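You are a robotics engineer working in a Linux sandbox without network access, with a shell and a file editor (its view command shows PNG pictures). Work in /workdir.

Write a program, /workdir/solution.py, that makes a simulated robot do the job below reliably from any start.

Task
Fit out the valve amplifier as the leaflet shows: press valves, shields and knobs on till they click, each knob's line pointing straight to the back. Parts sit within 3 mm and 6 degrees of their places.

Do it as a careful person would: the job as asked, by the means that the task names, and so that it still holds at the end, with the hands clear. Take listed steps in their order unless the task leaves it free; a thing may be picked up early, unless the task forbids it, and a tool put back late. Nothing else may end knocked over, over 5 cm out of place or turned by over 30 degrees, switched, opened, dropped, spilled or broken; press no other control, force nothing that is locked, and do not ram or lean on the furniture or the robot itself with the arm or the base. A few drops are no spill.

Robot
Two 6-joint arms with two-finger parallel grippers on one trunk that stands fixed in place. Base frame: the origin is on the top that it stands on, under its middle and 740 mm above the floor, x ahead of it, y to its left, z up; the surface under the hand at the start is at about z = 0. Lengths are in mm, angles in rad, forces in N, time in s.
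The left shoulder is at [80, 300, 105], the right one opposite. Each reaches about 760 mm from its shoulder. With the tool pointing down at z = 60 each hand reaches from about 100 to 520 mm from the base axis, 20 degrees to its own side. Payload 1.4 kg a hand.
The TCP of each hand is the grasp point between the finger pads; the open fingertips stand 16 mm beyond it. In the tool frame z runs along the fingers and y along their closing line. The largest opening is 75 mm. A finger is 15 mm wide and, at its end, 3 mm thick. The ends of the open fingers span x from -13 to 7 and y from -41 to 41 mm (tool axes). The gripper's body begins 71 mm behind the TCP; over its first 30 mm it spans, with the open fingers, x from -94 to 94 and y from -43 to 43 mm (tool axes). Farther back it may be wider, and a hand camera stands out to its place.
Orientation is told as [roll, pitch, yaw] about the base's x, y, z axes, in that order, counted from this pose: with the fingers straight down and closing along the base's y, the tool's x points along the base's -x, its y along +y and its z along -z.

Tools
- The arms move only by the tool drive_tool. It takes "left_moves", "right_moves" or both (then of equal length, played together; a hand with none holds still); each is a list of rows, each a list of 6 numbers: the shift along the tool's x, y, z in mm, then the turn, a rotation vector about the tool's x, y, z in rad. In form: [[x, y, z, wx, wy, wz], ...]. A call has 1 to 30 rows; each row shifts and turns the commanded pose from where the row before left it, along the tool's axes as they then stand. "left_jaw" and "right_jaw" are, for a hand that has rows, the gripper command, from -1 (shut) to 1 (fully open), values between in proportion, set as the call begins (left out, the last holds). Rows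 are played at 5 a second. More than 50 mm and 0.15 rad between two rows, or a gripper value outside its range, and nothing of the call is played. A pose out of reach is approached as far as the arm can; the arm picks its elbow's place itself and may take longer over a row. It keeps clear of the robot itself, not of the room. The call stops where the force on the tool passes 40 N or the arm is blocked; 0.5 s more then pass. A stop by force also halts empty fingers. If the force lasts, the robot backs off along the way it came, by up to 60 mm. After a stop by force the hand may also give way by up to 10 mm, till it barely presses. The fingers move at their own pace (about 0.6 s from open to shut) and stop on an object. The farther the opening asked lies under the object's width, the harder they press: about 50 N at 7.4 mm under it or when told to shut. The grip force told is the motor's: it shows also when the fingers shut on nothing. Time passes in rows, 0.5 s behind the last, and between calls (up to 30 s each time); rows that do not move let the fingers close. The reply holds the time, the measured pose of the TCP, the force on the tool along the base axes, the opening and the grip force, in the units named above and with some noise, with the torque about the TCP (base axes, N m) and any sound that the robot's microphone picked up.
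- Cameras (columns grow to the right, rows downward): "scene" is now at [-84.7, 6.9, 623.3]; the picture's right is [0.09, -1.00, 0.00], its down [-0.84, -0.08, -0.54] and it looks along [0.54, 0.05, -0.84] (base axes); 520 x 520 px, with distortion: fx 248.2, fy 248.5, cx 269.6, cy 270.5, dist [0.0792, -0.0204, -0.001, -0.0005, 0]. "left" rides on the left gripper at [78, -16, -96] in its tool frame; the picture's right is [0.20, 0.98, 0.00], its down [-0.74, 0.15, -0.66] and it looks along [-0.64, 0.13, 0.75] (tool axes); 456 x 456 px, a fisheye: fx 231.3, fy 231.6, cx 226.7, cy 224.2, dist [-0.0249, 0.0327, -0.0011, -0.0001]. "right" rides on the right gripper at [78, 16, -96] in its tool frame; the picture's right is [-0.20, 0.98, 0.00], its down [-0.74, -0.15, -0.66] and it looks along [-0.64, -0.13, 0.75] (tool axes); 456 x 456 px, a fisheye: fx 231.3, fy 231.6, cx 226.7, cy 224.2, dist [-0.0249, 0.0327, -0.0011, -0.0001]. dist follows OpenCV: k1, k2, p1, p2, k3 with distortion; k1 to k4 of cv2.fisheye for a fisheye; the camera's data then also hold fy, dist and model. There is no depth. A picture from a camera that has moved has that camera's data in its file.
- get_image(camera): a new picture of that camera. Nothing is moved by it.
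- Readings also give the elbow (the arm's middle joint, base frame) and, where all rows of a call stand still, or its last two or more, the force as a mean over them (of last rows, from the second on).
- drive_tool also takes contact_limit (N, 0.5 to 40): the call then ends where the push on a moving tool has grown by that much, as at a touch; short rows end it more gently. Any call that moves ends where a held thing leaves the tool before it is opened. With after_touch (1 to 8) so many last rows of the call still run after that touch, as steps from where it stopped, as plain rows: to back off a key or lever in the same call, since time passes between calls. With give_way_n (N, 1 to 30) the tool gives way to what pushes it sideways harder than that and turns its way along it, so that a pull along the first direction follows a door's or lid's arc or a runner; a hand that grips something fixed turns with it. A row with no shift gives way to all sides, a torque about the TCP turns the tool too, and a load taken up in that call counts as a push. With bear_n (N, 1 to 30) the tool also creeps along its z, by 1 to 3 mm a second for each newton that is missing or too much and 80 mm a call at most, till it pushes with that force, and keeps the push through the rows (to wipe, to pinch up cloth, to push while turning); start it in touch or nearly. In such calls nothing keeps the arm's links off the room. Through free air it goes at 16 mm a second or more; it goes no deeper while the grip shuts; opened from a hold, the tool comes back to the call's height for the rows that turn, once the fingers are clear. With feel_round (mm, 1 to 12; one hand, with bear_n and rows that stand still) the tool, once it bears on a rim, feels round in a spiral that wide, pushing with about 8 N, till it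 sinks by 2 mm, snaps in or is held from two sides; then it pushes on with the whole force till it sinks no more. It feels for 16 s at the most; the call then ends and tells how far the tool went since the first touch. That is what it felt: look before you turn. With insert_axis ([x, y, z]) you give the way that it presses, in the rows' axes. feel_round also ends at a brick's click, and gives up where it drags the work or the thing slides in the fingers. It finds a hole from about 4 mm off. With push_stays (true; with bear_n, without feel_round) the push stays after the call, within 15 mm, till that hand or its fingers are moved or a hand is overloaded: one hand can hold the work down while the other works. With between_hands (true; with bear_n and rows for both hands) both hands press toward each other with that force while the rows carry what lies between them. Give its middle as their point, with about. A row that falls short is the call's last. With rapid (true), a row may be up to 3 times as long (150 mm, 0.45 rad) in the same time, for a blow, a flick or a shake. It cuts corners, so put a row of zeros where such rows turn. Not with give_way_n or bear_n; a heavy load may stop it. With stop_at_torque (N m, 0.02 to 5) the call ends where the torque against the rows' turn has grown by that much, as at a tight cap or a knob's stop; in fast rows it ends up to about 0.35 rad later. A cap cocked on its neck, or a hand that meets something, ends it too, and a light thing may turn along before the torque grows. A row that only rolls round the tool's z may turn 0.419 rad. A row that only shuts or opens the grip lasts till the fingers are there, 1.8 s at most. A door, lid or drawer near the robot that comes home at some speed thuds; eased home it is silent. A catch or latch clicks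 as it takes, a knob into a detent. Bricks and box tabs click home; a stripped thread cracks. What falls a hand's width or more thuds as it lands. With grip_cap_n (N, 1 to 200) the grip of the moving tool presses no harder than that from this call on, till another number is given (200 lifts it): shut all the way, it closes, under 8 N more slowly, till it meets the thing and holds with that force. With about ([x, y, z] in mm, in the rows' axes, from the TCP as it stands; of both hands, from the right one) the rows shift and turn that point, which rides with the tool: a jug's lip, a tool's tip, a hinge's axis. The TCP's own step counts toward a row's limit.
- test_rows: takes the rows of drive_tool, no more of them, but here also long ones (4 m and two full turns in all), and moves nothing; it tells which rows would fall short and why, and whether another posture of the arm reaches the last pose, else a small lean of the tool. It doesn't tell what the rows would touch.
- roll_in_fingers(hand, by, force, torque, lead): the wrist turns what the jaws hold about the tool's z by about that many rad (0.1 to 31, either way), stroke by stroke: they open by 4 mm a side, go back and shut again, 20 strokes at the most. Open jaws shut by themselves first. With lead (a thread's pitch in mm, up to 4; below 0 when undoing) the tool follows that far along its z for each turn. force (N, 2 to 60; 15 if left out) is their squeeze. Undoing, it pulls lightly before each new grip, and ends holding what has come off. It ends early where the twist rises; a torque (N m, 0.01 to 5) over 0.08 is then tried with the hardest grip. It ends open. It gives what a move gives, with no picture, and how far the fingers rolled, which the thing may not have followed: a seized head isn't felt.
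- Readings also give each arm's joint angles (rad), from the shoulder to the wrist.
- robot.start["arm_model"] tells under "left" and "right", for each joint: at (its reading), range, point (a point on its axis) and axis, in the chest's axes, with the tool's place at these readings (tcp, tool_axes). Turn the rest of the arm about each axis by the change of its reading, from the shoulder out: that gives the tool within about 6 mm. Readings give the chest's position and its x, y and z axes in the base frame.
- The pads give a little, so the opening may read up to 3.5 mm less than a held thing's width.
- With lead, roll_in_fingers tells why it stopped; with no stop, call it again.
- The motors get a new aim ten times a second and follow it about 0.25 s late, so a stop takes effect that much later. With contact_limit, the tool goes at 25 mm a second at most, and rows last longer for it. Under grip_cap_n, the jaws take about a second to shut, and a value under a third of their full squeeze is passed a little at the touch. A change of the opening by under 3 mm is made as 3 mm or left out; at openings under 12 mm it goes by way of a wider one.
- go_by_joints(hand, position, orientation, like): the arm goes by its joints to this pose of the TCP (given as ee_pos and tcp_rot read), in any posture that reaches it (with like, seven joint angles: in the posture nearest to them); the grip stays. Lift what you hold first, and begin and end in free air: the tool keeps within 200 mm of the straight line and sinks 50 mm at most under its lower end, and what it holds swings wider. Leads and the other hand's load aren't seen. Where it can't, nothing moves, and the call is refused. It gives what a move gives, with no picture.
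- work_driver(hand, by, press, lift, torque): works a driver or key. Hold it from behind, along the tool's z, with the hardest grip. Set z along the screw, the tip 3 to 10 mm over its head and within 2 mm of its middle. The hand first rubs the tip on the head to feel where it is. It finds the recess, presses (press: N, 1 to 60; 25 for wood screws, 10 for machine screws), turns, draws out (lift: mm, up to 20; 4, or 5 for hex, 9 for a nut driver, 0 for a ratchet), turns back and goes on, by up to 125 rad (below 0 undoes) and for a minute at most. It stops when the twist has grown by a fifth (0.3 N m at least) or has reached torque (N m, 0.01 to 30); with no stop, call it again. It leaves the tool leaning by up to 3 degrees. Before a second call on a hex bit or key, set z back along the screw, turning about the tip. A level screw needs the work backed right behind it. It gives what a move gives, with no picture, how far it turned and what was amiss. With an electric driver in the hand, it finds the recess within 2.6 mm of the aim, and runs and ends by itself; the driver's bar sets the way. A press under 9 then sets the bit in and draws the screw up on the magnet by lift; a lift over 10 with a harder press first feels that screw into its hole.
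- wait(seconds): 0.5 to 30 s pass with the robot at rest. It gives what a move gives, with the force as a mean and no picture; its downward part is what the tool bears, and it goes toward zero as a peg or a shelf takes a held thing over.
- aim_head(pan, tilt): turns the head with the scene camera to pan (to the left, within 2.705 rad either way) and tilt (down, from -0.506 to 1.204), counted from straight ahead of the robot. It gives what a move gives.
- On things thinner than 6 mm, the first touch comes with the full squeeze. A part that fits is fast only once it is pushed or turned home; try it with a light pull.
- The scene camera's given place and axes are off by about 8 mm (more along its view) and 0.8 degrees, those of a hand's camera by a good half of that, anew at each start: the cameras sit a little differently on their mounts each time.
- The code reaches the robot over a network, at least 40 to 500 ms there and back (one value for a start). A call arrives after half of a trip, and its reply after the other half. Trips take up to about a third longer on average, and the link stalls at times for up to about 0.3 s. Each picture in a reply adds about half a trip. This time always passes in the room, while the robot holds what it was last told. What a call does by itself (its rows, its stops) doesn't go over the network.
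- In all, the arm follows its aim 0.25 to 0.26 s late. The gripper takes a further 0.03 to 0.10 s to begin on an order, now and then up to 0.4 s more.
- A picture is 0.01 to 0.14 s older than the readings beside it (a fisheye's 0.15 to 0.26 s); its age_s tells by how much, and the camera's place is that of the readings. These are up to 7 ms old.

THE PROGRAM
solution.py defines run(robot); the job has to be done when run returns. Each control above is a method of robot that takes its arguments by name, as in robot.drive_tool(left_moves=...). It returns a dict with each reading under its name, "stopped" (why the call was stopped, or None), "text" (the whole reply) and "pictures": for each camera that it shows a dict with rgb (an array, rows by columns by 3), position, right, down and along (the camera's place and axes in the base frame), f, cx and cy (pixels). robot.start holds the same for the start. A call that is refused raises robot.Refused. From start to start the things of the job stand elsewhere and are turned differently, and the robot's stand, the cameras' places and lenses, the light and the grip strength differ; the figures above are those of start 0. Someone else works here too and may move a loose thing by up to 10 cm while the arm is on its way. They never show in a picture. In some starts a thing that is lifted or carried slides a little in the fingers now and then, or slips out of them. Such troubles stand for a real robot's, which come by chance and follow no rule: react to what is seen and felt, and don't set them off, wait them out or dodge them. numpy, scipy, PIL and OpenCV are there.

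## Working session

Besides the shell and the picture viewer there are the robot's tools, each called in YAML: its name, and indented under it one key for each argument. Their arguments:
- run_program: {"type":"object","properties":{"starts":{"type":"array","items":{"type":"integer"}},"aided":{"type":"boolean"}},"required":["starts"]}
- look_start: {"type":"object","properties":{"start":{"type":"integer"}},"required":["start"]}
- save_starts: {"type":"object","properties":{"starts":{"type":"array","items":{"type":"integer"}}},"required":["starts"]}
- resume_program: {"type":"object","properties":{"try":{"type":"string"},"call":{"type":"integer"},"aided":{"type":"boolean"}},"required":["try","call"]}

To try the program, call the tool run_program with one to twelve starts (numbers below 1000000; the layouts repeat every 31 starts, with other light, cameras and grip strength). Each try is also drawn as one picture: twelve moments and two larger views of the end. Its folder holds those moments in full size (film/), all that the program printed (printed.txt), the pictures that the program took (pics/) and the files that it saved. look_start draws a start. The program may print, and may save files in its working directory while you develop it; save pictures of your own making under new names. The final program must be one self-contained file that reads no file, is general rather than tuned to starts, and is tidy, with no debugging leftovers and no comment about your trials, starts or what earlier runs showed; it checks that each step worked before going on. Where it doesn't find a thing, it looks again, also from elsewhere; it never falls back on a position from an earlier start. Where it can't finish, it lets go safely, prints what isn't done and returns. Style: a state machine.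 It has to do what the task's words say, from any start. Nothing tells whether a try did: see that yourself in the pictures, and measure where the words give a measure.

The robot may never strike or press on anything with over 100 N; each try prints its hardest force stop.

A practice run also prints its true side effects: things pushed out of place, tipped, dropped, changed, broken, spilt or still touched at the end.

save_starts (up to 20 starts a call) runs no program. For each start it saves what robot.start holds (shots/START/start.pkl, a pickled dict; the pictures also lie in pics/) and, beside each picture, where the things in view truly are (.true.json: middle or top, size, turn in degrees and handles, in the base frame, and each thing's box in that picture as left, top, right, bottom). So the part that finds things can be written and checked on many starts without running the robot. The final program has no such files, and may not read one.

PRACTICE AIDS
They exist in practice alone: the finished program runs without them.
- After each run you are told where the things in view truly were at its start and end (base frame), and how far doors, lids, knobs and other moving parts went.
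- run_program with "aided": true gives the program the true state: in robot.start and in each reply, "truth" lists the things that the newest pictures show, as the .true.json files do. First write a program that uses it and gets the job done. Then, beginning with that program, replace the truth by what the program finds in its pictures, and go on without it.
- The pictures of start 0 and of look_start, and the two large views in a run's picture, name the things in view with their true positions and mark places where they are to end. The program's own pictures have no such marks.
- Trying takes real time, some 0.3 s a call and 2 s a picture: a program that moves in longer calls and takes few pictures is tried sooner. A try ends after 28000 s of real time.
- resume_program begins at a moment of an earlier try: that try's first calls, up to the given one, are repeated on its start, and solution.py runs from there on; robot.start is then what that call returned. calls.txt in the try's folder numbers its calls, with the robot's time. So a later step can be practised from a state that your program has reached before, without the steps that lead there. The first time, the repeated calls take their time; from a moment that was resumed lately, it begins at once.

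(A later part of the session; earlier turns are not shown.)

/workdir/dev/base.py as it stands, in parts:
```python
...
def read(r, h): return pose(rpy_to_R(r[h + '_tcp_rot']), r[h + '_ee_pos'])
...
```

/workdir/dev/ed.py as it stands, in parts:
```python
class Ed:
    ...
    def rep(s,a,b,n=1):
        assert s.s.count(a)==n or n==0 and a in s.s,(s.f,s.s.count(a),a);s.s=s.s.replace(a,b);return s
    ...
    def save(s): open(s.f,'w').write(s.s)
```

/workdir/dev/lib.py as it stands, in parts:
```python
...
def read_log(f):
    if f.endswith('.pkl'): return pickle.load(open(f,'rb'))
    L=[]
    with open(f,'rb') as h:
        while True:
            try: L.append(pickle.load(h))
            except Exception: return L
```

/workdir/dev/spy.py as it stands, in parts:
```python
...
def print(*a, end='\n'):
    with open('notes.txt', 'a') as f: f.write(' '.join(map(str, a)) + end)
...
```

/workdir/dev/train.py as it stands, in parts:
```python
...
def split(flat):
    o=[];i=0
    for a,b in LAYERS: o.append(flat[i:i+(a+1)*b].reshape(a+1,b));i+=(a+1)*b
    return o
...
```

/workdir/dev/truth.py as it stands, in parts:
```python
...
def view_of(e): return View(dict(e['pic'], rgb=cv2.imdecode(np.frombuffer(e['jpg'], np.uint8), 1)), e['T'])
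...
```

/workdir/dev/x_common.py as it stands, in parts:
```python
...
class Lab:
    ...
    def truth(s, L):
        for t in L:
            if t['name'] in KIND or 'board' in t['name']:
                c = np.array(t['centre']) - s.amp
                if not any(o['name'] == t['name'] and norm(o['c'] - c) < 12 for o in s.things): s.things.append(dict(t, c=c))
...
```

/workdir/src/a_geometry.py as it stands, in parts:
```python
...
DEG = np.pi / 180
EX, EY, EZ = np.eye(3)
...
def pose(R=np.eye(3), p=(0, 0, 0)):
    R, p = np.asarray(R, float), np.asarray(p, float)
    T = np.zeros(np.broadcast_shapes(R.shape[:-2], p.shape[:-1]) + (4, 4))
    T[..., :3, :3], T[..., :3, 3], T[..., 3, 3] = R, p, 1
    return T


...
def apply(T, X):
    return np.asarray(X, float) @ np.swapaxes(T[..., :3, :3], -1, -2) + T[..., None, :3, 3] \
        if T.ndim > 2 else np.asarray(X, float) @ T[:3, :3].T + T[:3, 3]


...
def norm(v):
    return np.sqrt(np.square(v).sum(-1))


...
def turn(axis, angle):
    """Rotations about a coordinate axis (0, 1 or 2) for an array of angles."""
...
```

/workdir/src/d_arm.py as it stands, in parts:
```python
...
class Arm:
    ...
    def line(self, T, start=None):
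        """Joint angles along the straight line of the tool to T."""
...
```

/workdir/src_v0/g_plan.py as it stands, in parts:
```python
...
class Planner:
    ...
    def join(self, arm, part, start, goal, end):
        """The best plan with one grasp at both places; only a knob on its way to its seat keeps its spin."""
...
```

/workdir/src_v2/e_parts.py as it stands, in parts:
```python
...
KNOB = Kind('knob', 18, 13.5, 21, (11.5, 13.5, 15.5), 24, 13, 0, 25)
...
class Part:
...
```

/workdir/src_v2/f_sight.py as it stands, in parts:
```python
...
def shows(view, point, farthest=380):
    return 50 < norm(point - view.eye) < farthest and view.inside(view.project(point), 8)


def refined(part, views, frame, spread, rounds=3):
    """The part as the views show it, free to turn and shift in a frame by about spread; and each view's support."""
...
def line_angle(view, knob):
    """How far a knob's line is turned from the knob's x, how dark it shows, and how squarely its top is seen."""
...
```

```bash
cd /workdir && cat dev/collect.py dev/spy.py dev/names.py dev/truth.py dev/lib.py dev/mk_layouts.py dev/t_plan.py dev/ed.py dev/notes.sh dev/embed.py
```

```text
THETA = np.arange(720) * .5 * DEG; AXES = np.stack([np.sin(THETA), 0 * THETA, np.cos(THETA)], 1)
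ROUNDS, LEAVE, DROP, RANDOM = 5, .25, 0., 1.
class Spy(Spy):
    def truth_near(s, kind, c, views, most):
        for v in views[::-1]:
            L = [t for t in v.truth if NAMES[t['name']] is kind and norm(t['centre'] - s.amp - c) < most]
            if L: return min(L, key=lambda t: norm(t['centre'] - s.amp - c))
    def from_truth(s, t, views, guess=None):
        k = NAMES[t['name']]; c = t['centre'] - s.amp; tilt = t['tilt'] * DEG; yaw = (t['yaw'] + 90) * DEG
        if t['tilt'] <= 6: return Part(k, pose(turn(2, yaw), c - k.length / 2 * EZ))
        flat = abs(t['tilt'] - 90) < 5; best = None
        near = sorted((v for v in views if shows(v, c)), key=lambda v: norm(v.eye - c))[:4]
        for az in (yaw + np.pi / 2 * np.arange(4)) if flat else np.arange(8) * np.pi / 4:
            p, sup = refined(Part(k, pose(turn(2, yaw))).placed(c, turn(2, az) @ turn(1, tilt) @ EZ), near, pose(p=c), (.1, .1, 20, .5, .5, .5), 2)
            if best is None or sup.sum() > best[0]: best = sup.sum(), p, az
        az = np.arctan2(best[1].axis[1], best[1].axis[0]); a = turn(2, best[2] if flat and abs(wrap(az - best[2])) < .2 else az) @ turn(1, tilt) @ EZ
        side = turn(2, yaw) @ EY; x = unit(np.cross(side, a)); x = x if x @ turn(2, yaw) @ EX > 0 else -x
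        return Part(k, pose(np.column_stack([x, np.cross(a, x), a]), c - k.length / 2 * a))
    def after_start(s):
        super().after_start(); T = s.table; T.finds_in = lambda v: []
        def find_parts(finds, views):
            for v in views[::-1]:
                for t in v.truth:
                    k = NAMES[t['name']]
                    if T.lacking(k) and not any(p.kind is k and norm(p.centre - t['centre'] + s.amp) < 14 for p in T.loose + T.fitted): T.loose.append(s.from_truth(t, views))
        def any_way_up(part, views):
            t = s.truth_near(part.kind, part.centre, views, 18)
            return (s.from_truth(t, views), np.ones(4)) if t else (part, np.zeros(4))
        T.find_parts, T.any_way_up = find_parts, any_way_up
    def with_line(s, knob, views, most=0):
        t = s.truth_near(KNOB, knob.centre, views, 12)
        if t and knob.tilt < 60 * DEG:
            x = unit(np.cross(turn(2, (t['yaw'] + 90) * DEG) @ EY, knob.axis)); return Part(KNOB, pose(np.column_stack([x, np.cross(knob.axis, x), knob.axis]), knob.ends[0])), True
        return knob, False
    def check_place(s):
        p = s.plan.part; t = s.truth_near(p.kind, p.centre, [s.plan.arm.look()], 150); s.odds = None
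        if t and norm(t['centre'] - s.amp - p.centre) > 3: raise Setback('moved')
    def verify(s, seat, views):
        t = s.truth_near(seat.kind, seat.centre, views, 25)
        if t and norm(t['centre'] - s.amp - seat.centre) > 4: print(' NOT HOME'); s.table.fitted.remove(seat); s.table.loose.append(s.from_truth(t, views))
    def measure(s, watcher=None, pushing=False, **k):
        views = [s.plan.arm.look(pushing)] + ([watcher.look()] if watcher else [])
        if not s.holds(): raise Setback('slipped')
        tool, held = views[0].tool, s.held; t = s.truth_near(held.kind, apply(tool, held.centre), views, 30)
        if t:
            if s.odds is None: s.odds = np.exp(-np.square(wrap(THETA - np.arctan2(held.axis[0], held.axis[2])) / DEG) / 2) + 1e-9; s.run_n = 0
            c = apply(inv(tool), t['centre'] - s.amp); moved_ = norm((c - held.centre)[::2]) > 1.1; s.run_n = 1 if moved_ else min(s.run_n + 1, 4); g = np.arange(-360, 360) * .5
            kernel = (g == 0) + .03 * np.exp(-np.abs(g) / .5) + (.02 if moved_ else 3e-4) * np.exp(-np.abs(g) / 6) + 1e-9
            s.odds = np.fft.irfft(np.fft.rfft(s.odds) * np.fft.rfft(np.fft.ifftshift(kernel))).clip(1e-14) * (np.exp(-np.square((np.arccos((AXES @ tool[2, :3]).clip(-1, 1)) / DEG - t['tilt']) / .6) / 2) + 1e-10); s.odds /= s.odds.sum()
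            held = held.placed(held.centre + (c - held.centre) / s.run_n, AXES[s.odds.argmax()])
        part = Part(held.kind, tool @ held.T)
        if part.kind is KNOB: part, s.line_read = s.with_line(part, views)
        s.held = Part(part.kind, inv(tool) @ part.T)
        if s.tag == 'press': print(' foot', part.ends[0] - s.plan.seat.ends[0], end='')
        return part
    def choose(s):
        for k in KINDS:
            if not hasattr(k, 'base'): k.base = k.costs
            phi = np.arctan2(-k.grasps[:, 2, 0], -k.grasps[:, 2, 2]); k.costs = k.base * (1 - .7 * RANDOM) + RANDOM * (s.rng.uniform(0, 2.5, len(k.base)) + 6 * np.abs(phi - s.rng.uniform(-.2, .8)).clip(max=.8))
        return super().choose()
    def pick(s):
        r = super().pick(); s.shown = False; return r
    def carry(s):
        if s.plan.seat and not s.shown: s.shown = True; s.tag = 'show'; s.show(); s.tag = 'carry'
        return super().carry()
    def show(s):
        arm, rng, k = s.plan.arm, s.rng, s.held.kind; w = s.other(arm); done = 0
        for _ in range(300):
            if done == ROUNDS: break
            free = [x for x in SEATS if x.kind is k and x not in s.table.fitted]; r = rng.random()
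            at = free[rng.integers(len(free))].ends[0] + rng.normal(size=3) * [5, 5, 0] + (k.lift - 4 + abs(rng.normal()) * 12) * EZ if r < .55 else np.array([rng.uniform(-90, 60), rng.uniform(-110, 110), DECK + rng.uniform(14, 60)])
            R = rot(rng.normal(size=3) * [1, 1, 0] * rng.choice([.08, .25])) @ turn(2, rng.normal() * .5) @ s.goal_tool()[:3, :3]; q = arm.readings_for(pose(R, at - R @ s.held.ends[0]))
            if Space(arm, s.table.solids(), None, s.held.balls()).clearance(q[None])[0] < 4: continue
            with suppress(NoWay):
                if Space(arm, w.solids(), None, s.held.balls()).clearance(q[None])[0] < 4 or min(o.distance(apply(arm.cal.frames(q)[6], hand_spheres(arm.side, 30)[:, :3])).min() for o in w.solids()) < 45: s.park(w)
                done += 1; s.go(arm, q); c = apply(arm.T, s.held.ends[0]) + 8 * EZ
                Q, eyes = viewpoints(w, s.table.solids(), c, rng, (130, 260), .25, arm.solids(), 8000)
                if len(Q): s.go(w, Q[(travel(Q - w.q) / 600 + norm(eyes - c) / 70 + 2 * rng.random(len(Q))).argmin()])
                s.measure_held(w)
        s.park(w)
    def press(s):
        if s.rng.random() < LEAVE and s.held.kind is not KNOB and not s.plan.part.stands_at(s.plan.seat):
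            arm, k, foot = s.plan.arm, s.held.kind, s.held.ends[0]; rim = s.plan.seat.ends[0, 2] + k.entry; arm.clicked = False
            arm.sink(foot, rim - 3); arm.push_till_click(s.goal_tool(), foot, (4, 8))
            if arm.clicked: return s.release
            return s.leave if s.measure_held(s.watcher, True).ends[0, 2] < rim - 2 or k is SHIELD else s.retry
        return super().press()


import pickle, time, traceback
np.set_printoptions(precision=1, suppress=True, linewidth=200)
_print = print
def print(*a, end='\n'):
    with open('notes.txt', 'a') as f: f.write(' '.join(map(str, a)) + end)
class Enough(Exception): pass
MINUTES, CALLS = 42, 2800
class Spy(Job):
    def __init__(s, robot):
        super().__init__(robot); s.file = open('log.pkl', 'wb'); s.tag = ''; s.last = {}; s.now = 0; s.f = 0; s.calls = 0; s.t0 = time.time(); s.n = 0; s.truths = []
        s.rng = np.random.default_rng(int(abs(robot.start['pictures']['scene']['position'][0]) * 1000))
        get, drive, look, push = robot.get_image, robot.drive_tool, Arm.look, Arm.push
        def get_image(camera): s.calls += 1; s.last = get(camera=camera); return s.last
        def drive_tool(**k):
            s.calls += 1
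            if s.calls > CALLS or time.time() - s.t0 > 60 * MINUTES: raise Enough
            r = drive(**k); s.now = r['time_s']; heard = [l[7:] for l in r['text'].split('\n') if l.startswith('heard') and l[7:] != 'snap']
            if r['stopped'] or 'out of reach' in r['text']:
                a = s.arms['right_moves' in k]
                print(f'\n  !! {s.tag} t={s.now} #{s.n}', a.name, 'q', np.round(a.joints_in(r), 2).tolist(), 'F', r[a.name + '_ft_force'], 'f', round(s.f), '|', ' / '.join(l for l in r['text'].split('\n') if not l.startswith(('left_', 'right_', 'chest', 'head', 'time', 'stops so')) and 'joints allow' not in l)[:200].replace('the commanded pose is now the measured one', ''))
            elif heard: print(f' HEARD({heard[0]} {s.tag} #{s.n})', end='')
            return r
        def look_(a, pushing=False):
            v = look(a, pushing); s.log(v, pushing); return v
        def push_(a, T, p, f):
            s.f = f; push(a, T, p, f)
            if a.clicked: print(f' SNAP {f:.0f}', end='')
        robot.get_image, robot.drive_tool, Arm.look, Arm.push = get_image, drive_tool, look_, push_
        for name in 'start calibrate survey choose inspect make_plan pick lift carry align press retry release leave put_down review recover'.split():
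            def state(name=name, f=getattr(s, name)):
                s.tag = name; r = f(); getattr(s, 'after_' + name, lambda: 0)(); return r
            state.__name__ = name; setattr(s, name, state)
    def after_start(s):
        w = s.arms[0].root @ inv(s.arms[0].cal.base); s.amp = np.round((w[:3, 3] - [35, 0, 0]) / 50) * 50 + [35, 0, 0]
    def log(s, v, pushing):
        v.truth = [t for t in s.last.get('truth', []) if t['name'] in NAMES]; s.n += 1
        s.truths = v.truth + s.truths[:600]; o = s.other(v.arm)
        pic = dict(s.last['pictures'][v.arm.name]); rgb = pic.pop('rgb')
        jpg = cv2.imencode('.jpg', np.asarray(rgb), [cv2.IMWRITE_JPEG_QUALITY, 95, cv2.IMWRITE_JPEG_SAMPLING_FACTOR, cv2.IMWRITE_JPEG_SAMPLING_FACTOR_444])[1].tobytes()
        pickle.dump(dict(pic=pic, jpg=jpg, T=v.T, tool=v.tool, cam=v.arm.name, tag=s.tag, truth=s.last.get('truth', []), patches=v.patches, amp=s.amp, q=v.arm.q, pushing=pushing, time=s.now, opening=v.arm.opening, spread=getattr(v, 'spread', None),
            others=np.concatenate([np.column_stack([c.points, c.radii * f]) for c, f in zip(o.solids(), (.8, .8, .8, .8, 1))]).astype('f'), loose=[(KINDS.index(p.kind), p.T) for p in s.table.loose],
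            held=(s.held.kind.name, s.held.T, s.plan.arm.name, s.plan.arm.T) if s.held else None), s.file); s.file.flush()
    def error(s, p, n=40):
        L = [t for t in s.truths[:n] if NAMES[t['name']] is p.kind]
        if not L: return np.zeros(3), '?'
        D = [norm(t['centre'] - s.amp - p.centre) for t in L]; t = L[next(i for i, d in enumerate(D) if d < min(D) + 12)]; d = p.centre - t['centre'] + s.amp
        return d, f"[{d[0]:.1f} {d[1]:.1f} {d[2]:.1f}] t{p.tilt / DEG:.0f}/{t['tilt']}" + (f" y{wrap(np.arctan2(p.T[1, 0], p.T[0, 0]) - (t['yaw'] + 90) * DEG) / DEG:.0f}" if p.kind is KNOB else '')
    def after_survey(s):
        print(f'\nSURVEY t={s.now:.0f} found', len(s.table.loose), 'lacking', [s.table.lacking(k) for k in KINDS], [(p.kind.name, p.centre.round(), s.error(p, 600)[1]) for p in s.table.loose if norm(s.error(p, 600)[0]) > 4], end='')
    def after_inspect(s): print(f'\n#{s.n}', s.part.kind.name[:6], s.part.centre.round().astype(int).tolist(), s.error(s.part)[1], end='')
    def after_make_plan(s):
        p = s.plan; g = p.grasp; print(f' {p.arm.name[0]}{p.cost:.0f}@{np.arctan2(-g[2, 0], -g[2, 2]) / DEG:.0f}', 'seat' if p.seat else f'rest{p.goal.tilt / DEG:.0f}', end='')
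    def after_carry(s): print('' if s.watcher else ' NOWATCH' if s.plan.seat else ' toRest', end='')
    def measure_held(s, *a, **k):
        old = s.held; s.seen = s.measure(*a, **k); d = norm(old.ends - s.held.ends).max()
        if d > 4: print(f' (shift {d:.0f} {s.tag})', end='')
        return s.seen
    def measure(s, *a, **k): return super().measure_held(*a, **k)
    def after_align(s): print(' | al', s.error(s.seen)[1], end='')
    def after_retry(s): print(' RETRY', end='')
    def after_leave(s): print(' LEFT', end='')
    def after_put_down(s): s.plan.arm.look(); print(' PUT', s.error(s.table.loose[-1])[1], end='')
    def after_release(s): print(' =>', s.error(s.plan.seat, 14)[1], end='')
    def after_review(s): print(f'\nREVIEW t={s.now:.0f}', [s.error(p, 60)[1] for p in s.table.fitted if p.kind is KNOB or norm(s.error(p, 60)[0]) > 1.8])
def run(robot):
    s = Spy(robot)
    try: s.run()
    except Enough: print('\nENOUGH fitted', len(s.table.fitted))
    except Exception: print(traceback.format_exc()); _print('CRASH')
    print(f'calls {s.calls} pictures {s.n} minutes {(time.time() - s.t0) / 60:.0f} cpu {time.process_time():.0f}')
NAMES = {'small preamp valve': PREAMP, 'power valve': POWER, 'rectifier valve': RECTIFIER, 'valve shield': SHIELD, 'control knob': KNOB}
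NAMES = {'small preamp valve': PREAMP, 'power valve': POWER, 'rectifier valve': RECTIFIER, 'valve shield': SHIELD, 'control knob': KNOB}
def rough_part(t, amp, sign=1):
    k = NAMES[t['name']]; c = np.array(t['centre']) - amp; tilt = t['tilt'] * DEG
    R = turn(2, (t['yaw'] + 90) * DEG) if t['tilt'] < 3 else turn(2, (t['yaw'] + 90 * sign) * DEG) @ turn(1, tilt)
    return Part(k, pose(R, c - k.length / 2 * R[:, 2]))
def view_of(e): return View(dict(e['pic'], rgb=cv2.imdecode(np.frombuffer(e['jpg'], np.uint8), 1)), e['T'])
def axis_of(az, tilt): return np.stack([np.cos(az) * np.sin(tilt), np.sin(az) * np.sin(tilt), np.cos(tilt) + 0 * az], -1)
UV4=np.stack(np.meshgrid(*[np.arange(114)*4+1.5]*2),-1).reshape(-1,2)
def depth_of(e,T=None):
    L=[(e['tool'],e['cam'],e['opening'])]
    if 'others' not in e and e['held'] and e['held'][2]!=e['cam']: L.append((e['held'][3],e['held'][2],next(k.width for k in KINDS if k.name==e['held'][0])-2))
    B=[np.column_stack([apply(T_,(h:=hand_spheres(SIDE[n],o))[:,:3]),h[:,3]]) for T_,n,o in L];B[0]=B[0][:78]
    B=np.concatenate(B+([e['others']] if 'others' in e else [])).astype('f');v=View(dict(e['pic'],rgb=np.zeros((456,456,3),'u1')),e['T']);r=v.rays(UV4).astype('f');c=B[:,:3]-v.eye.astype('f');al=r@c.T
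    h=np.square(B[:,3])-np.square(c).sum(1)+al*al;d=np.where((h>0)&(al>20),al-np.sqrt(h.clip(0)),510).min(1)
    for b in AMPLIFIER[:4]:
        t=(b.centre-v.eye+np.array([-1,1])[:,None,None]*(b.half-2))/r;lo,hi=t.min(0).max(1),t.max(0).min(1);d=np.where((lo<hi)&(lo>0),np.minimum(d,lo),d)
    d[(UV4[:,1]>345)&(np.abs(UV4[:,0]-228)<130)]=30
    return cv2.morphologyEx((d.clip(0,510)/2).astype('u1').reshape(114,114),cv2.MORPH_OPEN,np.ones((2,2)))
def add_unlisted(L):
    tracks=[]
    for i,e in enumerate(L):
        for l in e['labs']:
            if l['why']=='held': continue
            t=next((t for t in tracks if t['l']['k']==l['k'] and norm(t['l']['c']-l['c'])<4),None)
            if t is None: t=dict(l=l,first=0 if e['tag'] in('cal','survey','inspect') else i);tracks.append(t)
            t['last']=len(L) if abs(l['c'][1])<120 and l['c'][2]>60 else i
    for i,e in enumerate(L):
        for t in tracks:
            if t['first']<=i<=t['last'] and not any(m['k'] in(t['l']['k'],3) and norm(m['c']-t['l']['c'])<12 for m in e['labs']): e['labs'].append(dict(t['l'],why='unlisted'))
import glob,pickle,sys,json,time
for f in sorted(glob.glob('/workdir/src/[a-x]_*.py')): exec(compile(open(f).read(),f,'exec'))
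np.set_printoptions(precision=2,suppress=True,linewidth=200)
def shape_net(which):
    w,first,D=(48,24,((1,1),(2,2),(4,1),(1,2),(2,1),(1,1))) if which=='wide' else (32,16,((1,1),(2,2),(4,1),(2,1)))
    B=[(9*w,w),(w,w)];globals().update(BLOCK=B,DILATIONS=D,LAYERS=[(108,first),(4*first,w),*B,(4*w,w),*B*(len(D)+1),(w,14)])
def load_net(name):
    flat=np.load(f'/workdir/data/{name}.npy');o=[];i=0;shape_net('wide' if len(flat)>1e5 else 'narrow')
    for a,b in LAYERS: o.append(flat[i:i+(a+1)*b].reshape(a+1,b));i+=(a+1)*b
    globals()['WEIGHTS']=o
def read_log(f):
    if f.endswith('.pkl'): return pickle.load(open(f,'rb'))
    L=[]
    with open(f,'rb') as h:
        while True:
            try: L.append(pickle.load(h))
            except Exception: return L
exec(open('dev/lib.py').read()); exec(open('dev/truth.py').read())
out={};logs={int(f.split('start')[1].split('.')[0])%31:f for f in sorted(glob.glob('data/0*_start*'))}
for i in range(31):
    T={}
    for c in ['scene','left','right']:
        for t in json.load(open(f'shots/{i}/pics/000_{c}.true.json'))['things']: T[(t['name'],tuple(t['centre']))]=t
    T=list(T.values());ch=next(t for t in T if 'chassis' in t['name']);amp=np.array([np.round((ch['centre'][0]-35)/50)*50+35,np.round(ch['centre'][1]/50)*50,0])
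    if i in logs:
        for e in [e for e in read_log(logs[i]) if e['tag'] in('survey','cal','calibrate')][:70]:
            for t in e['truth']:
                if not any(o['name']==t['name'] and norm(np.subtract(o['centre'],t['centre']))<25 for o in T) and sum(o['name']==t['name'] for o in T)<sum(s.kind is NAMES.get(t['name']) for s in SEATS): T.append(t)
    P=[(t['name'],np.array(t['centre'])-amp,t['tilt'],t['yaw']) for t in T if t['name'] in NAMES];out[i]=(amp,P)
    print(i,amp[:2],len(P),end='; ')
pickle.dump(out,open('data/layouts.tab','wb'))
import os;os.environ['OPENBLAS_NUM_THREADS']='1'
exec(open('dev/lib.py').read()); exec(open('dev/truth.py').read())
class R:
    def __init__(s,st): s.start=st
st=pickle.load(open(f'shots/0/start.pkl','rb'))
def setup(i):
    amp,boards,parts=pickle.load(open(f'data/found_start{i}.pkl','rb'));j=Job(R(st));j.table=Table(pose(p=amp));j.arms=[Arm(j.robot,h,pose(p=amp)) for h in SIDE];j.table.boards=boards;j.table.loose=[Part(KINDS[k],T) for k,T in parts]
    for p in j.table.loose:
        if i==0 and p.kind is KNOB and p.centre[0]<-90: p.T=p.placed(np.array([-104,-330,12.]),axis_of(float(os.environ.get('AZ',0))*DEG,98*DEG)).T
    return j
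phi=lambda g:int(round(np.arctan2(-g[2,0],-g[2,2])/DEG))
if __name__=='__main__':
  for i in map(int,sys.argv[1:]):
    j=setup(i);out=f'{i}:';T0=time.time()
    for n in range(30):
        t0=time.time()
        if j.choose()!=j.inspect: break
        try: j.make_plan()
        except Setback: out+=f' [{j.part.kind.name[:3]} {j.part.centre.round()} NONE {time.time()-t0:.0f}s]';continue
        p=j.plan;k=p.part.kind;j.table.loose.remove(p.part);weak=p.seat and p.arm.push_limit(p.arm.readings_for(p.goal_tool),p.seat.ends[0])<k.snap-3
        out+=f" {k.name[:3]}{'L'*int(p.part.tilt>.1)}({p.arm.name[0]}{p.cost:.0f}@{phi(p.grasp)}"+(' weak' if weak else '' if p.seat else f' rest{p.goal.tilt/DEG:.0f} {time.time()-t0:.0f}s')+(' narrow' if p.opening<k.width+10 else '')+')'
        if weak: j.table.loose.append(Part(k,moved(p.seat.T,6*EZ)))
        elif p.seat: j.table.fitted.append(p.seat)
        else: j.table.loose.append(Part(k,p.goal.T) if k is not KNOB or p.goal.tilt>1 else p.goal.placed(p.goal.centre*[1,1,0]+9*EZ,EZ))
    print(out,len(j.table.fitted),f'{time.time()-T0:.0f}s',flush=True)
class Ed:
    def __init__(s,f): s.f=f if '/' in f else next(iter(__import__('glob').glob(f'/workdir/src/{f}_*.py')));s.s=open(s.f).read()
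    def rep(s,a,b,n=1):
        assert s.s.count(a)==n or n==0 and a in s.s,(s.f,s.s.count(a),a);s.s=s.s.replace(a,b);return s
    def between(s,a,b,new):
        i=s.s.index(a);j=s.s.index(b,i) if b else len(s.s);s.s=s.s[:i]+new+s.s[j:];return s
    def save(s): open(s.f,'w').write(s.s)
for d in "$@"; do echo "=== $d"; sed -E -e 's/ \[-?0\.0 -?0\.0 -?0\.0\]//g' -e 's/Setback in/SB/' -e 's/(left|right) hand out of reach, approached as far as the arm can: row [0-9]+ \(row [0-9]+:/OOR/' -e 's/stopped in row [0-9]+ \((left|right) hand\): //' -e 's/the force on the tool passed its limit at/FORCE/' -e 's/ \(the readings are from after the stop\);//' -e 's/SB [a-z_]+: the (left|right) arm was stopped.*//' -e 's/there is no clear way for the/NOWAY/' -e 's/al \[-?0\.[0-6] -?0\.[0-6] -?0\.[0-9]\] t[01]\/[01]/al/g' -e 's/foot \[ ?-?0\.[0-9]? +-?0\.[0-9]? +([0-9.]+) ?\]/f\1/g' -e 's/ F \[[^]]*\]//' -e 's/; short by.*//' $d/notes.txt | grep -v '^ *$' | uniq | cut -c1-${W:-260}; done
exec(open('dev/lib.py').read());load_net(sys.argv[1]);levels=float(sys.argv[2]);Q=[];scales=[]
for W in WEIGHTS:
    s=float(f'{max(W[1:].std()/(levels if len(W)==289 else 4*levels),np.abs(W).max()/127):.3g}');scales.append(s);Q.append(np.round(W/s).clip(-127,127).astype(np.int8).ravel())
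c=zlib.compressobj(9,zlib.DEFLATED,15,9,zlib.Z_HUFFMAN_ONLY);t=base64.b85encode(c.compress(np.concatenate(Q).tobytes())+c.flush()).decode()
open('src/w_weights.py','w').write('''

# ---------------------------------------------------------------- the network's weights

def unpack_weights(scales, text):
    """A matrix for each layer, with the biases in its first row; they are kept as whole multiples of its scale."""
    numbers = np.frombuffer(zlib.decompress(base64.b85decode(text)), np.int8).astype(np.float32)
    pieces = np.split(numbers, np.cumsum([(inputs + 1) * outputs for inputs, outputs in LAYERS]))
    return [scale * piece.reshape(-1, outputs) for scale, piece, (_, outputs) in zip(scales, pieces, LAYERS)]


WEIGHTS = unpack_weights(
    ['''+', '.join(map(str,scales[:len(scales)//2]))+',\n     '+', '.join(map(str,scales[len(scales)//2:]))+'],\n'+'\n'.join(f"    '{t[i:i+124]}'" for i in range(0,len(t),124))+')\n');print(len(t))
```

```bash
cd /workdir && python3 - <<'E'
exec(open('dev/ed.py').read())
Ed('dev/mk_layouts.py').rep("ch=next(t for t in T if 'chassis' in t['name']);amp=np.array([np.round((ch['centre'][0]-35)/50)*50+35,np.round(ch['centre'][1]/50)*50,0])",
"ch=next(t for t in T if 'board' in t['name']);a=np.array(ch['centre'][:2])-[0,295 if 'valve' in ch['name'] else -295];amp=np.array([*(np.round((a-[35,0])/50)*50+[35,0]),0])").save()
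E
python3 dev/mk_layouts.py; python3 - <<'E'
import pickle,numpy as np
D=pickle.load(open('/workdir/data/layouts.tab','rb'))
for i,(amp,P) in D.items():
    print(i,amp[:2].astype(int),' '.join(f"{n.split()[-2][:3] if 'shield' not in n and 'knob' not in n else n.split()[-1][:3]}({c[0]:.0f},{c[1]:.0f},{c[2]:.0f}|{t},{y})" for n,c,t,y in P if t>4 or not(abs(c[0])<80 and abs(abs(c[1])-295)<95)))
E
```

```text
0 [285.  50.] 13; 1 [285.  50.] 13; 2 [ 235. -100.] 13; 3 [285.  50.] 13; 4 [285. -50.] 13; 5 [285. -50.] 12; 6 [285. -50.] 13; 7 [285. -50.] 13; 8 [285. -50.] 13; 9 [ 235. -100.] 13; 10 [285. -50.] 13; 11 [285.  50.] 13; 12 [285.  50.] 13; 13 [285.  50.] 13; 14 [285. -50.] 13; 15 [285.   0.] 13; 16 [285.   0.] 13; 17 [285. -50.] 13; 18 [285. -50.] 13; 19 [285. -50.] 13; 20 [285.  50.] 13; 21 [285.  50.] 13; 22 [285.  50.] 13; 23 [285. -50.] 13; 24 [285.  50.] 12; 25 [285.  50.] 12; 26 [ 235. -100.] 13; 27 [285. -50.] 12; Traceback (most recent call last):
  File "/workdir/dev/mk_layouts.py", line 7, in <module>
    T=list(T.values());ch=next(t for t in T if 'board' in t['name']);a=np.array(ch['centre'][:2])-[0,295 if 'valve' in ch['name'] else -295];amp=np.array([*(np.round((a-[35,0])/50)*50+[35,0]),0])
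                          ~~~~^^^^^^^^^^^^^^^^^^^^^^^^^^^^^^^^^^^^^^
StopIteration
Traceback (most recent call last):
  File "<stdin>", line 2, in <module>
FileNotFoundError: [Errno 2] No such file or directory: '/workdir/data/layouts.tab'
```

```bash
cd /workdir && python3 - <<'E'
import json
for c in ['scene','left','right']:
    print(c,[(t['name'],t['centre']) for t in json.load(open(f'shots/28/pics/000_{c}.true.json'))['things']])
E
ls data | head -80; ls runs | tail -5; ls runs/$(ls runs | tail -1)
```

```text
scene [('small preamp valve', [250.0, 403.0, 39.0]), ('small preamp valve', [248.0, 341.0, 39.0]), ('small preamp valve', [247.0, 279.0, 39.0]), ('valve shield', [327.0, -183.0, 40.0]), ('valve shield', [350.0, -252.0, 23.0]), ('valve shield', [450.0, -304.0, 14.0]), ('power valve', [318.0, 339.0, 53.0]), ('power valve', [317.0, 277.0, 53.0]), ('rectifier valve', [320.0, 401.0, 55.0]), ('control knob', [255.0, -176.0, 18.0]), ('control knob', [255.0, -222.0, 18.0]), ('control knob', [195.0, -325.0, 14.0]), ('control knob', [255.0, -314.0, 18.0]), ('red patch plug', [444.0, -365.0, 7.0]), ('red patch plug', [444.0, -405.0, 7.0]), ('red patch lead', [329.0, -385.0, 3.0])]
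left [('small preamp valve', [250.0, 403.0, 39.0]), ('small preamp valve', [248.0, 341.0, 39.0]), ('small preamp valve', [247.0, 279.0, 39.0]), ('valve shield', [327.0, -183.0, 40.0]), ('valve shield', [350.0, -252.0, 23.0]), ('valve shield', [450.0, -304.0, 14.0]), ('power valve', [318.0, 339.0, 53.0]), ('power valve', [317.0, 277.0, 53.0]), ('rectifier valve', [320.0, 401.0, 55.0]), ('control knob', [255.0, -176.0, 18.0]), ('control knob', [255.0, -222.0, 18.0]), ('control knob', [195.0, -325.0, 14.0]), ('control knob', [255.0, -314.0, 18.0]), ('red patch plug', [444.0, -365.0, 7.0]), ('red patch plug', [444.0, -405.0, 7.0]), ('red patch lead', [329.0, -385.0, 3.0])]
right [('small preamp valve', [250.0, 403.0, 39.0]), ('small preamp valve', [248.0, 341.0, 39.0]), ('small preamp valve', [247.0, 279.0, 39.0]), ('valve shield', [327.0, -183.0, 40.0]), ('valve shield', [350.0, -252.0, 23.0]), ('valve shield', [450.0, -304.0, 14.0]), ('power valve', [318.0, 339.0, 53.0]), ('power valve', [317.0, 277.0, 53.0]), ('rectifier valve', [320.0, 401.0, 55.0]), ('control knob', [255.0, -176.0, 18.0]), ('control knob', [255.0, -222.0, 18.0]), ('control knob', [195.0, -325.0, 14.0]), ('control knob', [255.0, -314.0, 18.0]), ('red patch plug', [444.0, -365.0, 7.0]), ('red patch plug', [444.0, -405.0, 7.0]), ('red patch lead', [329.0, -385.0, 3.0])]
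018_start10.pkl
018_start13.pkl
019_start0.pkl
019_start1.pkl
019_start12.pkl
019_start17.pkl
019_start19.pkl
019_start2.pkl
019_start23.pkl
019_start26.pkl
019_start28.pkl
019_start4.pkl
019_start8.pkl
019_start9.pkl
020_start41.pkl
020_start44.pkl
021_start41.log
022_start100.log
022_start101.log
022_start102.log
022_start103.log
022_start104.log
022_start105.log
022_start106.log
022_start107.log
022_start108.log
022_start109.log
022_start110.log
022_start111.log
found_start0.pkl
found_start1.pkl
found_start10.pkl
found_start12.pkl
found_start13.pkl
found_start17.pkl
found_start19.pkl
found_start23.pkl
found_start26.pkl
found_start28.pkl
found_start4.pkl
found_start8.pkl
lying0.tab
net0.log
net0.npy
net00.npy
net1.log
net1.npy
t0.0015.npy
t0.004.npy
tmp.npy
022_start107
022_start108
022_start109
022_start110
022_start111
calls.txt
film
film.png
notes.txt
printed.txt
solution.py
```

```bash
cd /workdir && python3 - <<'E'
exec(open('dev/ed.py').read())
Ed('dev/mk_layouts.py').rep("ch=next(t for t in T if 'board' in t['name']);","ch=next((t for t in T if 'board' in t['name']),dict(name='valve',centre=[285,345]));").save()
E
python3 dev/mk_layouts.py; echo; python3 - <<'E'
import pickle,numpy as np
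D=pickle.load(open('/workdir/data/layouts.tab','rb'))
for i,(amp,P) in D.items():
    print(i,amp[:2].astype(int),' '.join(f"{n.split()[-2][:3] if 'shield' not in n and 'knob' not in n else n.split()[-1][:3]}({c[0]:.0f},{c[1]:.0f},{c[2]:.0f}|{t},{y})" for n,c,t,y in P if t>4 or not(abs(c[0])<80 and abs(abs(c[1])-295)<95)))
E
```

```text
0 [285.  50.] 13; 1 [285.  50.] 13; 2 [ 235. -100.] 13; 3 [285.  50.] 13; 4 [285. -50.] 13; 5 [285. -50.] 12; 6 [285. -50.] 13; 7 [285. -50.] 13; 8 [285. -50.] 13; 9 [ 235. -100.] 13; 10 [285. -50.] 13; 11 [285.  50.] 13; 12 [285.  50.] 13; 13 [285.  50.] 13; 14 [285. -50.] 13; 15 [285.   0.] 13; 16 [285.   0.] 13; 17 [285. -50.] 13; 18 [285. -50.] 13; 19 [285. -50.] 13; 20 [285.  50.] 13; 21 [285.  50.] 13; 22 [285.  50.] 13; 23 [285. -50.] 13; 24 [285.  50.] 12; 25 [285.  50.] 12; 26 [ 235. -100.] 13; 27 [285. -50.] 12; 28 [285.  50.] 13; 29 [285. -50.] 13; 30 [285. -50.] 11; 
0 [285  50] shi(73,-208,23|90,143.0) shi(40,-307,23|90,-138.0) shi(40,-387,23|90,-178.0) kno(-104,-330,12|98,-76.0)
1 [285  50] pre(-109,442,10|91,-69.0) pre(-91,322,16|112,179.0) shi(23,-218,23|90,128.0) shi(139,-380,14|90,140.0) kno(-117,-331,9|0,158.0)
2 [ 235 -100] pre(-62,357,19|91,44.0) shi(59,-188,14|90,84.0) shi(82,-306,23|89,108.0) shi(51,-367,23|90,-126.0) kno(-116,-350,9|0,-162.0)
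3 [285  50] pre(-143,377,10|91,1.0) shi(69,-205,23|90,-126.0) shi(73,-289,23|89,111.0) shi(84,-378,22|106,-50.0)
4 [285 -50] pre(-75,379,19|91,40.0) shi(27,-223,23|90,-171.0) shi(155,-301,14|90,-170.0) kno(-88,-349,15|33,61.0)
5 [285 -50] pre(-138,306,10|91,0.0) shi(88,-250,22|75,-3.0) shi(35,-279,23|90,-40.0) shi(74,-357,23|90,-37.0)
6 [285 -50] pre(-70,343,19|91,25.0) shi(69,-253,23|91,42.0) shi(-163,-470,14|90,-134.0) shi(54,-361,23|89,62.0)
7 [285 -50] shi(46,-264,23|90,40.0) shi(113,-207,14|90,-6.0) shi(16,-376,23|90,20.0) pre(-134,383,10|89,-4.0) kno(-111,-373,9|0,-56.0)
8 [285 -50] pre(-128,366,10|91,32.0) pre(-95,342,15|77,131.0) shi(32,-212,23|90,158.0) shi(-8,-382,23|90,50.0) shi(92,-268,21|103,-2.0) kno(-130,-339,9|0,172.0)
9 [ 235 -100] pre(-92,351,16|110,-140.0) shi(25,-219,23|90,-30.0) shi(88,-302,21|76,1.0) shi(52,-371,23|90,32.0) kno(-145,-368,9|0,-135.0) kno(-92,-317,14|27,10.0)
10 [285 -50] pre(-154,352,10|91,-169.0) shi(50,-228,23|90,-84.0) shi(89,-348,21|104,-58.0) pow(-86,307,22|78,-173.0) kno(-116,-322,9|0,59.0)
11 [285  50] pre(-109,375,10|91,-173.0) shi(41,-206,23|89,128.0) shi(64,-304,23|91,-116.0) shi(88,-360,21|76,-57.0) kno(-106,-361,9|0,123.0)
12 [285  50] pre(-135,274,10|91,-129.0) shi(72,-202,23|90,52.0) kno(-119,-333,9|0,35.0)
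13 [285  50] kno(-112,-316,9|0,-42.0) pre(-146,348,10|91,-13.0)
14 [285 -50] shi(36,-284,23|90,47.0) shi(65,-340,23|90,-75.0) kno(-113,-330,9|0,166.0)
15 [285   0] shi(127,-364,14|90,-2.0) shi(69,-292,23|90,-44.0) kno(-88,-365,15|34,-146.0) pre(-125,358,10|91,-43.0)
16 [285   0] shi(90,-194,18|99,63.0) shi(70,-334,23|90,68.0) shi(44,-385,23|90,177.0)
17 [285 -50] pre(-122,381,10|89,14.0) pre(-129,271,10|91,48.0) shi(27,-213,23|89,13.0) shi(-39,-218,23|91,-44.0) kno(-154,-319,9|0,-25.0)
18 [285 -50] shi(106,-189,14|90,-100.0) shi(51,-335,23|90,126.0) kno(-93,-352,9|0,-64.0)
19 [285 -50] shi(-58,-405,14|90,-87.0) shi(73,-381,23|91,21.0) kno(-117,-325,9|0,157.0)
20 [285  50] pre(-63,348,19|89,4.0) shi(28,-219,23|91,154.0) shi(49,-340,23|90,147.0) kno(-107,-362,9|0,168.0)
21 [285  50] shi(60,-215,23|90,77.0) shi(75,-280,23|90,45.0) shi(63,-358,23|90,-29.0) kno(-107,-336,9|0,-24.0)
22 [285  50] kno(-90,-323,14|28,-31.0)
23 [285 -50] pre(-137,250,10|91,-137.0) shi(42,-251,23|90,-67.0) shi(-82,-407,14|90,-116.0) shi(8,-376,23|90,62.0)
24 [285  50] shi(67,-215,23|89,130.0) shi(64,-320,23|89,121.0) shi(49,-379,23|91,148.0)
25 [285  50] shi(35,-306,23|90,65.0) shi(-109,-394,14|90,-167.0) shi(39,-219,23|90,-82.0) kno(-112,-319,9|0,170.0)
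26 [ 235 -100] pre(-105,384,10|91,153.0) shi(17,-206,23|90,5.0) shi(196,-237,14|90,-3.0) shi(16,-376,23|90,18.0) kno(-117,-368,9|0,-10.0)
27 [285 -50] shi(60,-241,23|90,96.0) shi(22,-378,23|90,-168.0)
28 [285  50] shi(65,-302,23|90,-34.0) shi(165,-354,14|90,-171.0) kno(-90,-375,14|27,-92.0)
29 [285 -50] pre(-130,297,10|89,-126.0) shi(55,-248,23|90,113.0) shi(94,-345,20|78,-2.0) kno(-125,-323,9|0,-33.0) kno(-97,-374,9|0,-48.0)
30 [285 -50] shi(14,-222,23|91,156.0) shi(80,-254,23|89,-125.0) shi(58,-339,23|91,56.0)
```

```bash
cd /workdir && grep -h '^#.* knob' runs/022_start10[0-3]/notes.txt | sed -E 's/\[[^]]*\]//g' | cut -c1-150 | head -20; grep -h -A1 '^SURVEY' runs/022_start10*/notes.txt | grep -v '^--' | cut -c1-40 | head -12; grep -h '^calls' runs/022*/notes.txt; python3 - <<'E'
exec(open('dev/lib.py').read())
import collections
for f in sorted(glob.glob('data/022*'))[:4]:
    print(f,collections.Counter(e['tag'] for e in read_log(f)))
E
sed -n 1,200p dev/labels.py | cut -c1-260 | head -60
```

```text
#445 knob   t0/0 y0 r7@23 seat | al  t1/2 y0 foot  SNAP 20 =>  t0/0 y0
#469 knob   t0/0 y0 r6@7 seat | al  t1/1 y0 foot  SNAP 17 =>  t0/0 y0
#493 knob   t0/0 y0 r7@7 seat
#506 knob   t0/0 y0 r6@7 seatSetback in pick: there is no clear way for the right arm
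#508 knob   t0/0 y0 r8@23 seat | al  t1/2 y0 foot  RETRY | al  t2/2 y0 foot  SNAP 14 =>  t0/0 y-1
#540 knob   t0/0 y0 r7@7 seat
SURVEY t=542 found 13 lacking [0, 0, 0, 
#83 rectif [42, 357, 55] [0.0 0.0 0.0] t
SURVEY t=2664 found 5 lacking [0, 0, 0, 
#382 shield [-219, 49, 31] [0.0 0.0 0.0]
SURVEY t=2745 found 5 lacking [0, 0, 0, 
#392 shield [-211, 71, 14] [0.0 0.0 0.0]
SURVEY t=525 found 13 lacking [0, 0, 0, 
#75 rectif [42, 357, 55] [0.0 0.0 0.0] t
SURVEY t=896 found 12 lacking [0, 0, 0, 
#127 power  [42, 233, 53] [0.0 0.0 0.0] 
SURVEY t=1466 found 11 lacking [0, 0, 0,
#199 power  [25, 3, 70] [0.0 -0.0 0.0] t
calls 1374 pictures 505 minutes 42 cpu 281
calls 1333 pictures 474 minutes 42 cpu 322
calls 1335 pictures 485 minutes 42 cpu 398
calls 1498 pictures 546 minutes 42 cpu 358
calls 2252 pictures 745 minutes 42 cpu 120
calls 1272 pictures 443 minutes 39 cpu 199
calls 1347 pictures 406 minutes 42 cpu 210
calls 1310 pictures 451 minutes 43 cpu 322
calls 1170 pictures 404 minutes 42 cpu 619
calls 1373 pictures 501 minutes 42 cpu 279
calls 528 pictures 192 minutes 18 cpu 93
calls 1494 pictures 558 minutes 42 cpu 263
data/022_start100.log Counter({'show': 128, 'align': 72, 'inspect': 62, 'survey': 61, 'lift': 48, 'pick': 47, 'calibrate': 24, 'press': 24, 'release': 22, 'put_down': 13, 'retry': 4})
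data/022_start101.log Counter({'show': 96, 'inspect': 76, 'align': 68, 'survey': 55, 'pick': 50, 'lift': 45, 'press': 26, 'calibrate': 24, 'release': 14, 'put_down': 14, 'retry': 6})
data/022_start102.log Counter({'show': 116, 'inspect': 84, 'align': 60, 'lift': 54, 'survey': 53, 'pick': 48, 'calibrate': 24, 'press': 20, 'put_down': 12, 'release': 12, 'retry': 2})
data/022_start103.log Counter({'show': 102, 'inspect': 100, 'align': 66, 'survey': 64, 'lift': 62, 'pick': 59, 'put_down': 27, 'calibrate': 24, 'press': 22, 'release': 18, 'retry': 2})
# usage: labels.py net logs... -> sets/NAME.idx (+ .bin); sets/NAME.tracks lists the lying parts
import os;os.environ['OPENBLAS_NUM_THREADS']='1'
exec(open('dev/lib.py').read()); exec(open('dev/truth.py').read());load_net(sys.argv[1])
from scipy.ndimage import convolve1d
TH=np.arange(720)*.5*DEG;PS=np.arange(-12,12.1,1)*DEG
AX=np.stack([np.sin(TH)[:,None]*np.cos(PS),np.sin(PS)+0*TH[:,None],np.cos(TH)[:,None]*np.cos(PS)],-1)
G=np.arange(-360,360)*.5
def blur(p,chance,kind):
    k=(G==0)+.02*np.exp(-np.abs(G)/.5)+chance*np.exp(-np.abs(G)/7)+1e-9
    p=np.fft.irfft(np.fft.rfft(p,axis=0)*np.fft.rfft(np.fft.ifftshift(k))[:,None],axis=0).clip(1e-14)
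    w=.002+chance*(8 if kind is RECTIFIER else 1);p=convolve1d(p,[w/4,w,1,w,w/4],axis=1,mode='constant');return p/p.sum()
def parts_in(e): return [(NAMES[t['name']],np.array(t['centre'])-e['amp'],t) for t in e['truth'] if t['name'] in NAMES]
def sigma(e): return .35 if e['patches']>=10 else .7 if e['patches']>=5 else 3. if e['pushing'] else 1.6
def holds(L):
    mount={e['cam']:inv(e['tool'])@e['T'] for e in L};segs=[];cur=None
    for i,e in enumerate(L):
        if not e['held']: cur=None;continue
        k=next(k for k in KINDS if k.name==e['held'][0]);own=e['cam']==e['held'][2]
        if cur is None or cur['kind'] is not k or cur['arm']!=e['held'][2]: cur=dict(kind=k,arm=e['held'][2],obs=[],T0=e['held'][1]);segs.append(cur)
        if own: cur['obs'].append(dict(tool=e['T']@inv(mount[e['cam']]),s=sigma(e),idx=[],t=None,time=e['time'],tag=e['tag']))
        if not cur['obs'] or cur['obs'][-1]['time']!=e['time']: continue
        o=cur['obs'][-1];o['idx'].append(i);c=apply(o['tool'],Part(k,e['held'][1]).centre)
        near=[(norm(p-c),p,t) for kk,p,t in parts_in(e) if kk is k and norm(p-c)<30 and abs(apply(inv(o['tool']),p)[1])<6]
        if near and o['t'] is None and e['opening' ]>0: _,o['c'],o['t']=min(near,key=lambda x:x[0])
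    for s in segs:
        k=s['kind'];O=[o for o in s['obs'] if o['t'] is not None and k.width-6<L[o['idx'][0]]['opening']<2*k.radius+2];s['O']=O
        if not O: continue
        runs=[]
        for o in O:
            o['ct']=apply(inv(o['tool']),o['c']);o['new']=True
            if runs:
                w=np.array([1/p['s']**2 for p in runs[-1]]);m=w@np.array([p['ct'] for p in runs[-1]])/w.sum();o['new']=norm(o['ct']-m)>2.9*np.sqrt(o['s']**2+1/w.sum()) or norm(o['ct']-m)>3
            if o['new']: runs.append([])
            runs[-1].append(o)
        for r in runs:
            w=np.array([1/p['s']**2 for p in r]);m=w@np.array([p['ct'] for p in r])/w.sum()
            for o in r: o['m'],o['ms']=m,max(np.sqrt(1/w.sum()),.45*min(p['s'] for p in r))
        a0=s['T0'][:3,2];d=wrap(TH-np.arctan2(a0[0],a0[2]))/DEG
        p=(np.exp(-np.abs(d)/2)+.3*np.exp(-(180-np.abs(d))/2)+1e-6)[:,None]*np.exp(-np.abs(PS/DEG)/(2 if k is RECTIFIER else .7));p/=p.sum();F=[]
        for o in O:
            o['ch']=.02 if o['new'] else .002 if o['tag'] in('press','retry') else 2e-4;st=.45 if o['s']<.8 else .7
            o['like']=(np.exp(-np.square((np.arccos((AX@o['tool'][2,:3]).clip(-1,1))/DEG-o['t']['tilt'])/st)/2)+1e-8).astype('f')
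            p=blur(p,o['ch'],k)*o['like'];p/=p.sum();F.append(p.astype('f'))
        b=np.ones_like(p)
        for o,f in zip(O[::-1],F[::-1]):
            post=f*b;post/=post.sum();a=np.einsum('ij,ijk->k',post,AX);o['sd']=np.sqrt(max(2*(1-norm(a)),0))/DEG;o['a']=unit(a);b=blur(b*o.pop('like'),o['ch'],k)
    return segs
def track_axis(tr,L,hint):
    k,c,t=tr['k'],tr['c'],tr['t'];tilt=t['tilt']*DEG
    if t['tilt']<=1 or t['tilt']>=179: return EZ*np.sign(np.cos(tilt)),'stand',9
    seat=min((s for s in SEATS if s.kind is k),key=lambda s:norm((s.centre-c)[:2]));d=(c-seat.ends[0])[:2]
    if t['tilt']<20 and c[2]>DECK and abs(norm(d)-k.length/2*np.sin(tilt))<1.1 and k is not KNOB: return axis_of(np.arctan2(d[1],d[0]),tilt),'stand',9
    if t['tilt']<=3 and k is KNOB: return EZ,'stand',9
    idx=[]
    for i in sorted(tr['idx'],key=lambda i:norm(L[i]['T'][:3,3]-c)+60*(L[i]['tag']=='pick')):
        eye=L[i]['T'][:3,3]
        if len(idx)<7 and norm(eye-c)<330 and all(norm(eye-L[j]['T'][:3,3])>40 for j in idx): idx.append(i)
    V=[view_of(L[i]) for i in idx]
    for v,i in zip(V,idx): v.doubt=1.5*sigma(L[i])
    V=[v for v in V if shows(v,c)];flat=abs(t['tilt']-90)<5;yaw=t['yaw']*DEG;res=[]
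```

```bash
cd /workdir && cat > dev/t_line.py <<'E'
import os;os.environ['OPENBLAS_NUM_THREADS']='1'
exec(open('dev/lib.py').read()); exec(open('dev/truth.py').read())
import collections
R=collections.defaultdict(list);rng=np.random.default_rng(0)
for f in sorted(glob.glob(sys.argv[1])):
    for e in read_log(f):
        K=[t for t in e['truth'] if t['name']=='control knob' and t['tilt']<=3]
        if not K or e['tag'] in('cal','calibrate') or (e['tag']=='survey' and rng.random()<.8): continue
        v=None
        for t in K:
            c=np.array(t['centre'])-e['amp'];held=e['held'] and e['held'][0]=='knob' and norm(apply(e['held'][3],Part(KNOB,e['held'][1]).centre)-c)<10
            if not held and (norm(c-e['T'][:3,3])>240 or rng.random()<.7): continue
            v=v or view_of(e)
            if not shows(v,c) or (c[2]>50 and e['patches']<5 and not held): continue
            k=Part(KNOB,pose(turn(2,(t['yaw']+90)*DEG),c-9*EZ))
            if e['patches']<8:
                k=refined(k,[v],pose(p=c),(.1,.1,.1,3,3,.3),1)[0]
            a,d,fa=line_angle(v,k)
            g=('own' if e['cam']==e['held'][2] else 'watch') if held else 'seat' if c[2]>50 and abs(c[0]+60)<3 else 'table'
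            R[g].append((a/DEG,d,fa,norm(c-v.eye)))
pickle.dump(dict(R),open('/tmp/line.pkl','wb'))
for g,L in R.items():
    L=np.array(L)
    for lo,hi in((.3,.5),(.5,.7),(.7,1)):
        M=L[(L[:,2]>lo)&(L[:,2]<=hi)];ok=M[M[:,1]>.2]
        if len(ok)>3: print(g,lo,len(M),'read',len(ok),'wrong',(np.abs(ok[:,0])>12).sum(),'median',np.median(ok[:,0]).round(1),'abs50/90/97',np.percentile(np.abs(ok[:,0]),[50,90,97]),'dark right',np.percentile(M[np.abs(M[:,0])<12,1],[3,50]),'dark wrong',np.percentile(M[np.abs(M[:,0])>12,1],[50,95]) if (np.abs(M[:,0])>12).any() else '')
E
time python3 dev/t_line.py 'data/02[012]_*'
```

```text
Traceback (most recent call last):
  File "/workdir/dev/t_line.py", line 17, in <module>
    k=refined(k,[v],pose(p=c),(.1,.1,.1,3,3,.3),1)[0]
      ~~~~~~~^^^^^^^^^^^^^^^^^^^^^^^^^^^^^^^^^^^^^
  File "/workdir/src/f_sight.py", line 119, in refined
    sightings = [Sighting(view, part) for view in views]
                 ~~~~~~~~^^^^^^^^^^^^
  File "/workdir/src/f_sight.py", line 103, in __init__
    covariance = np.diag(variances.ravel() / min(2 * self.share + 1e-3, 1) ** 2) + view.doubt ** 2 * np.tile(np.eye(2), (2, 2))
                                                                                   ^^^^^^^^^^
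AttributeError: 'View' object has no attribute 'doubt'

real	0m0.786s
user	0m0.604s
sys	0m0.099s
```

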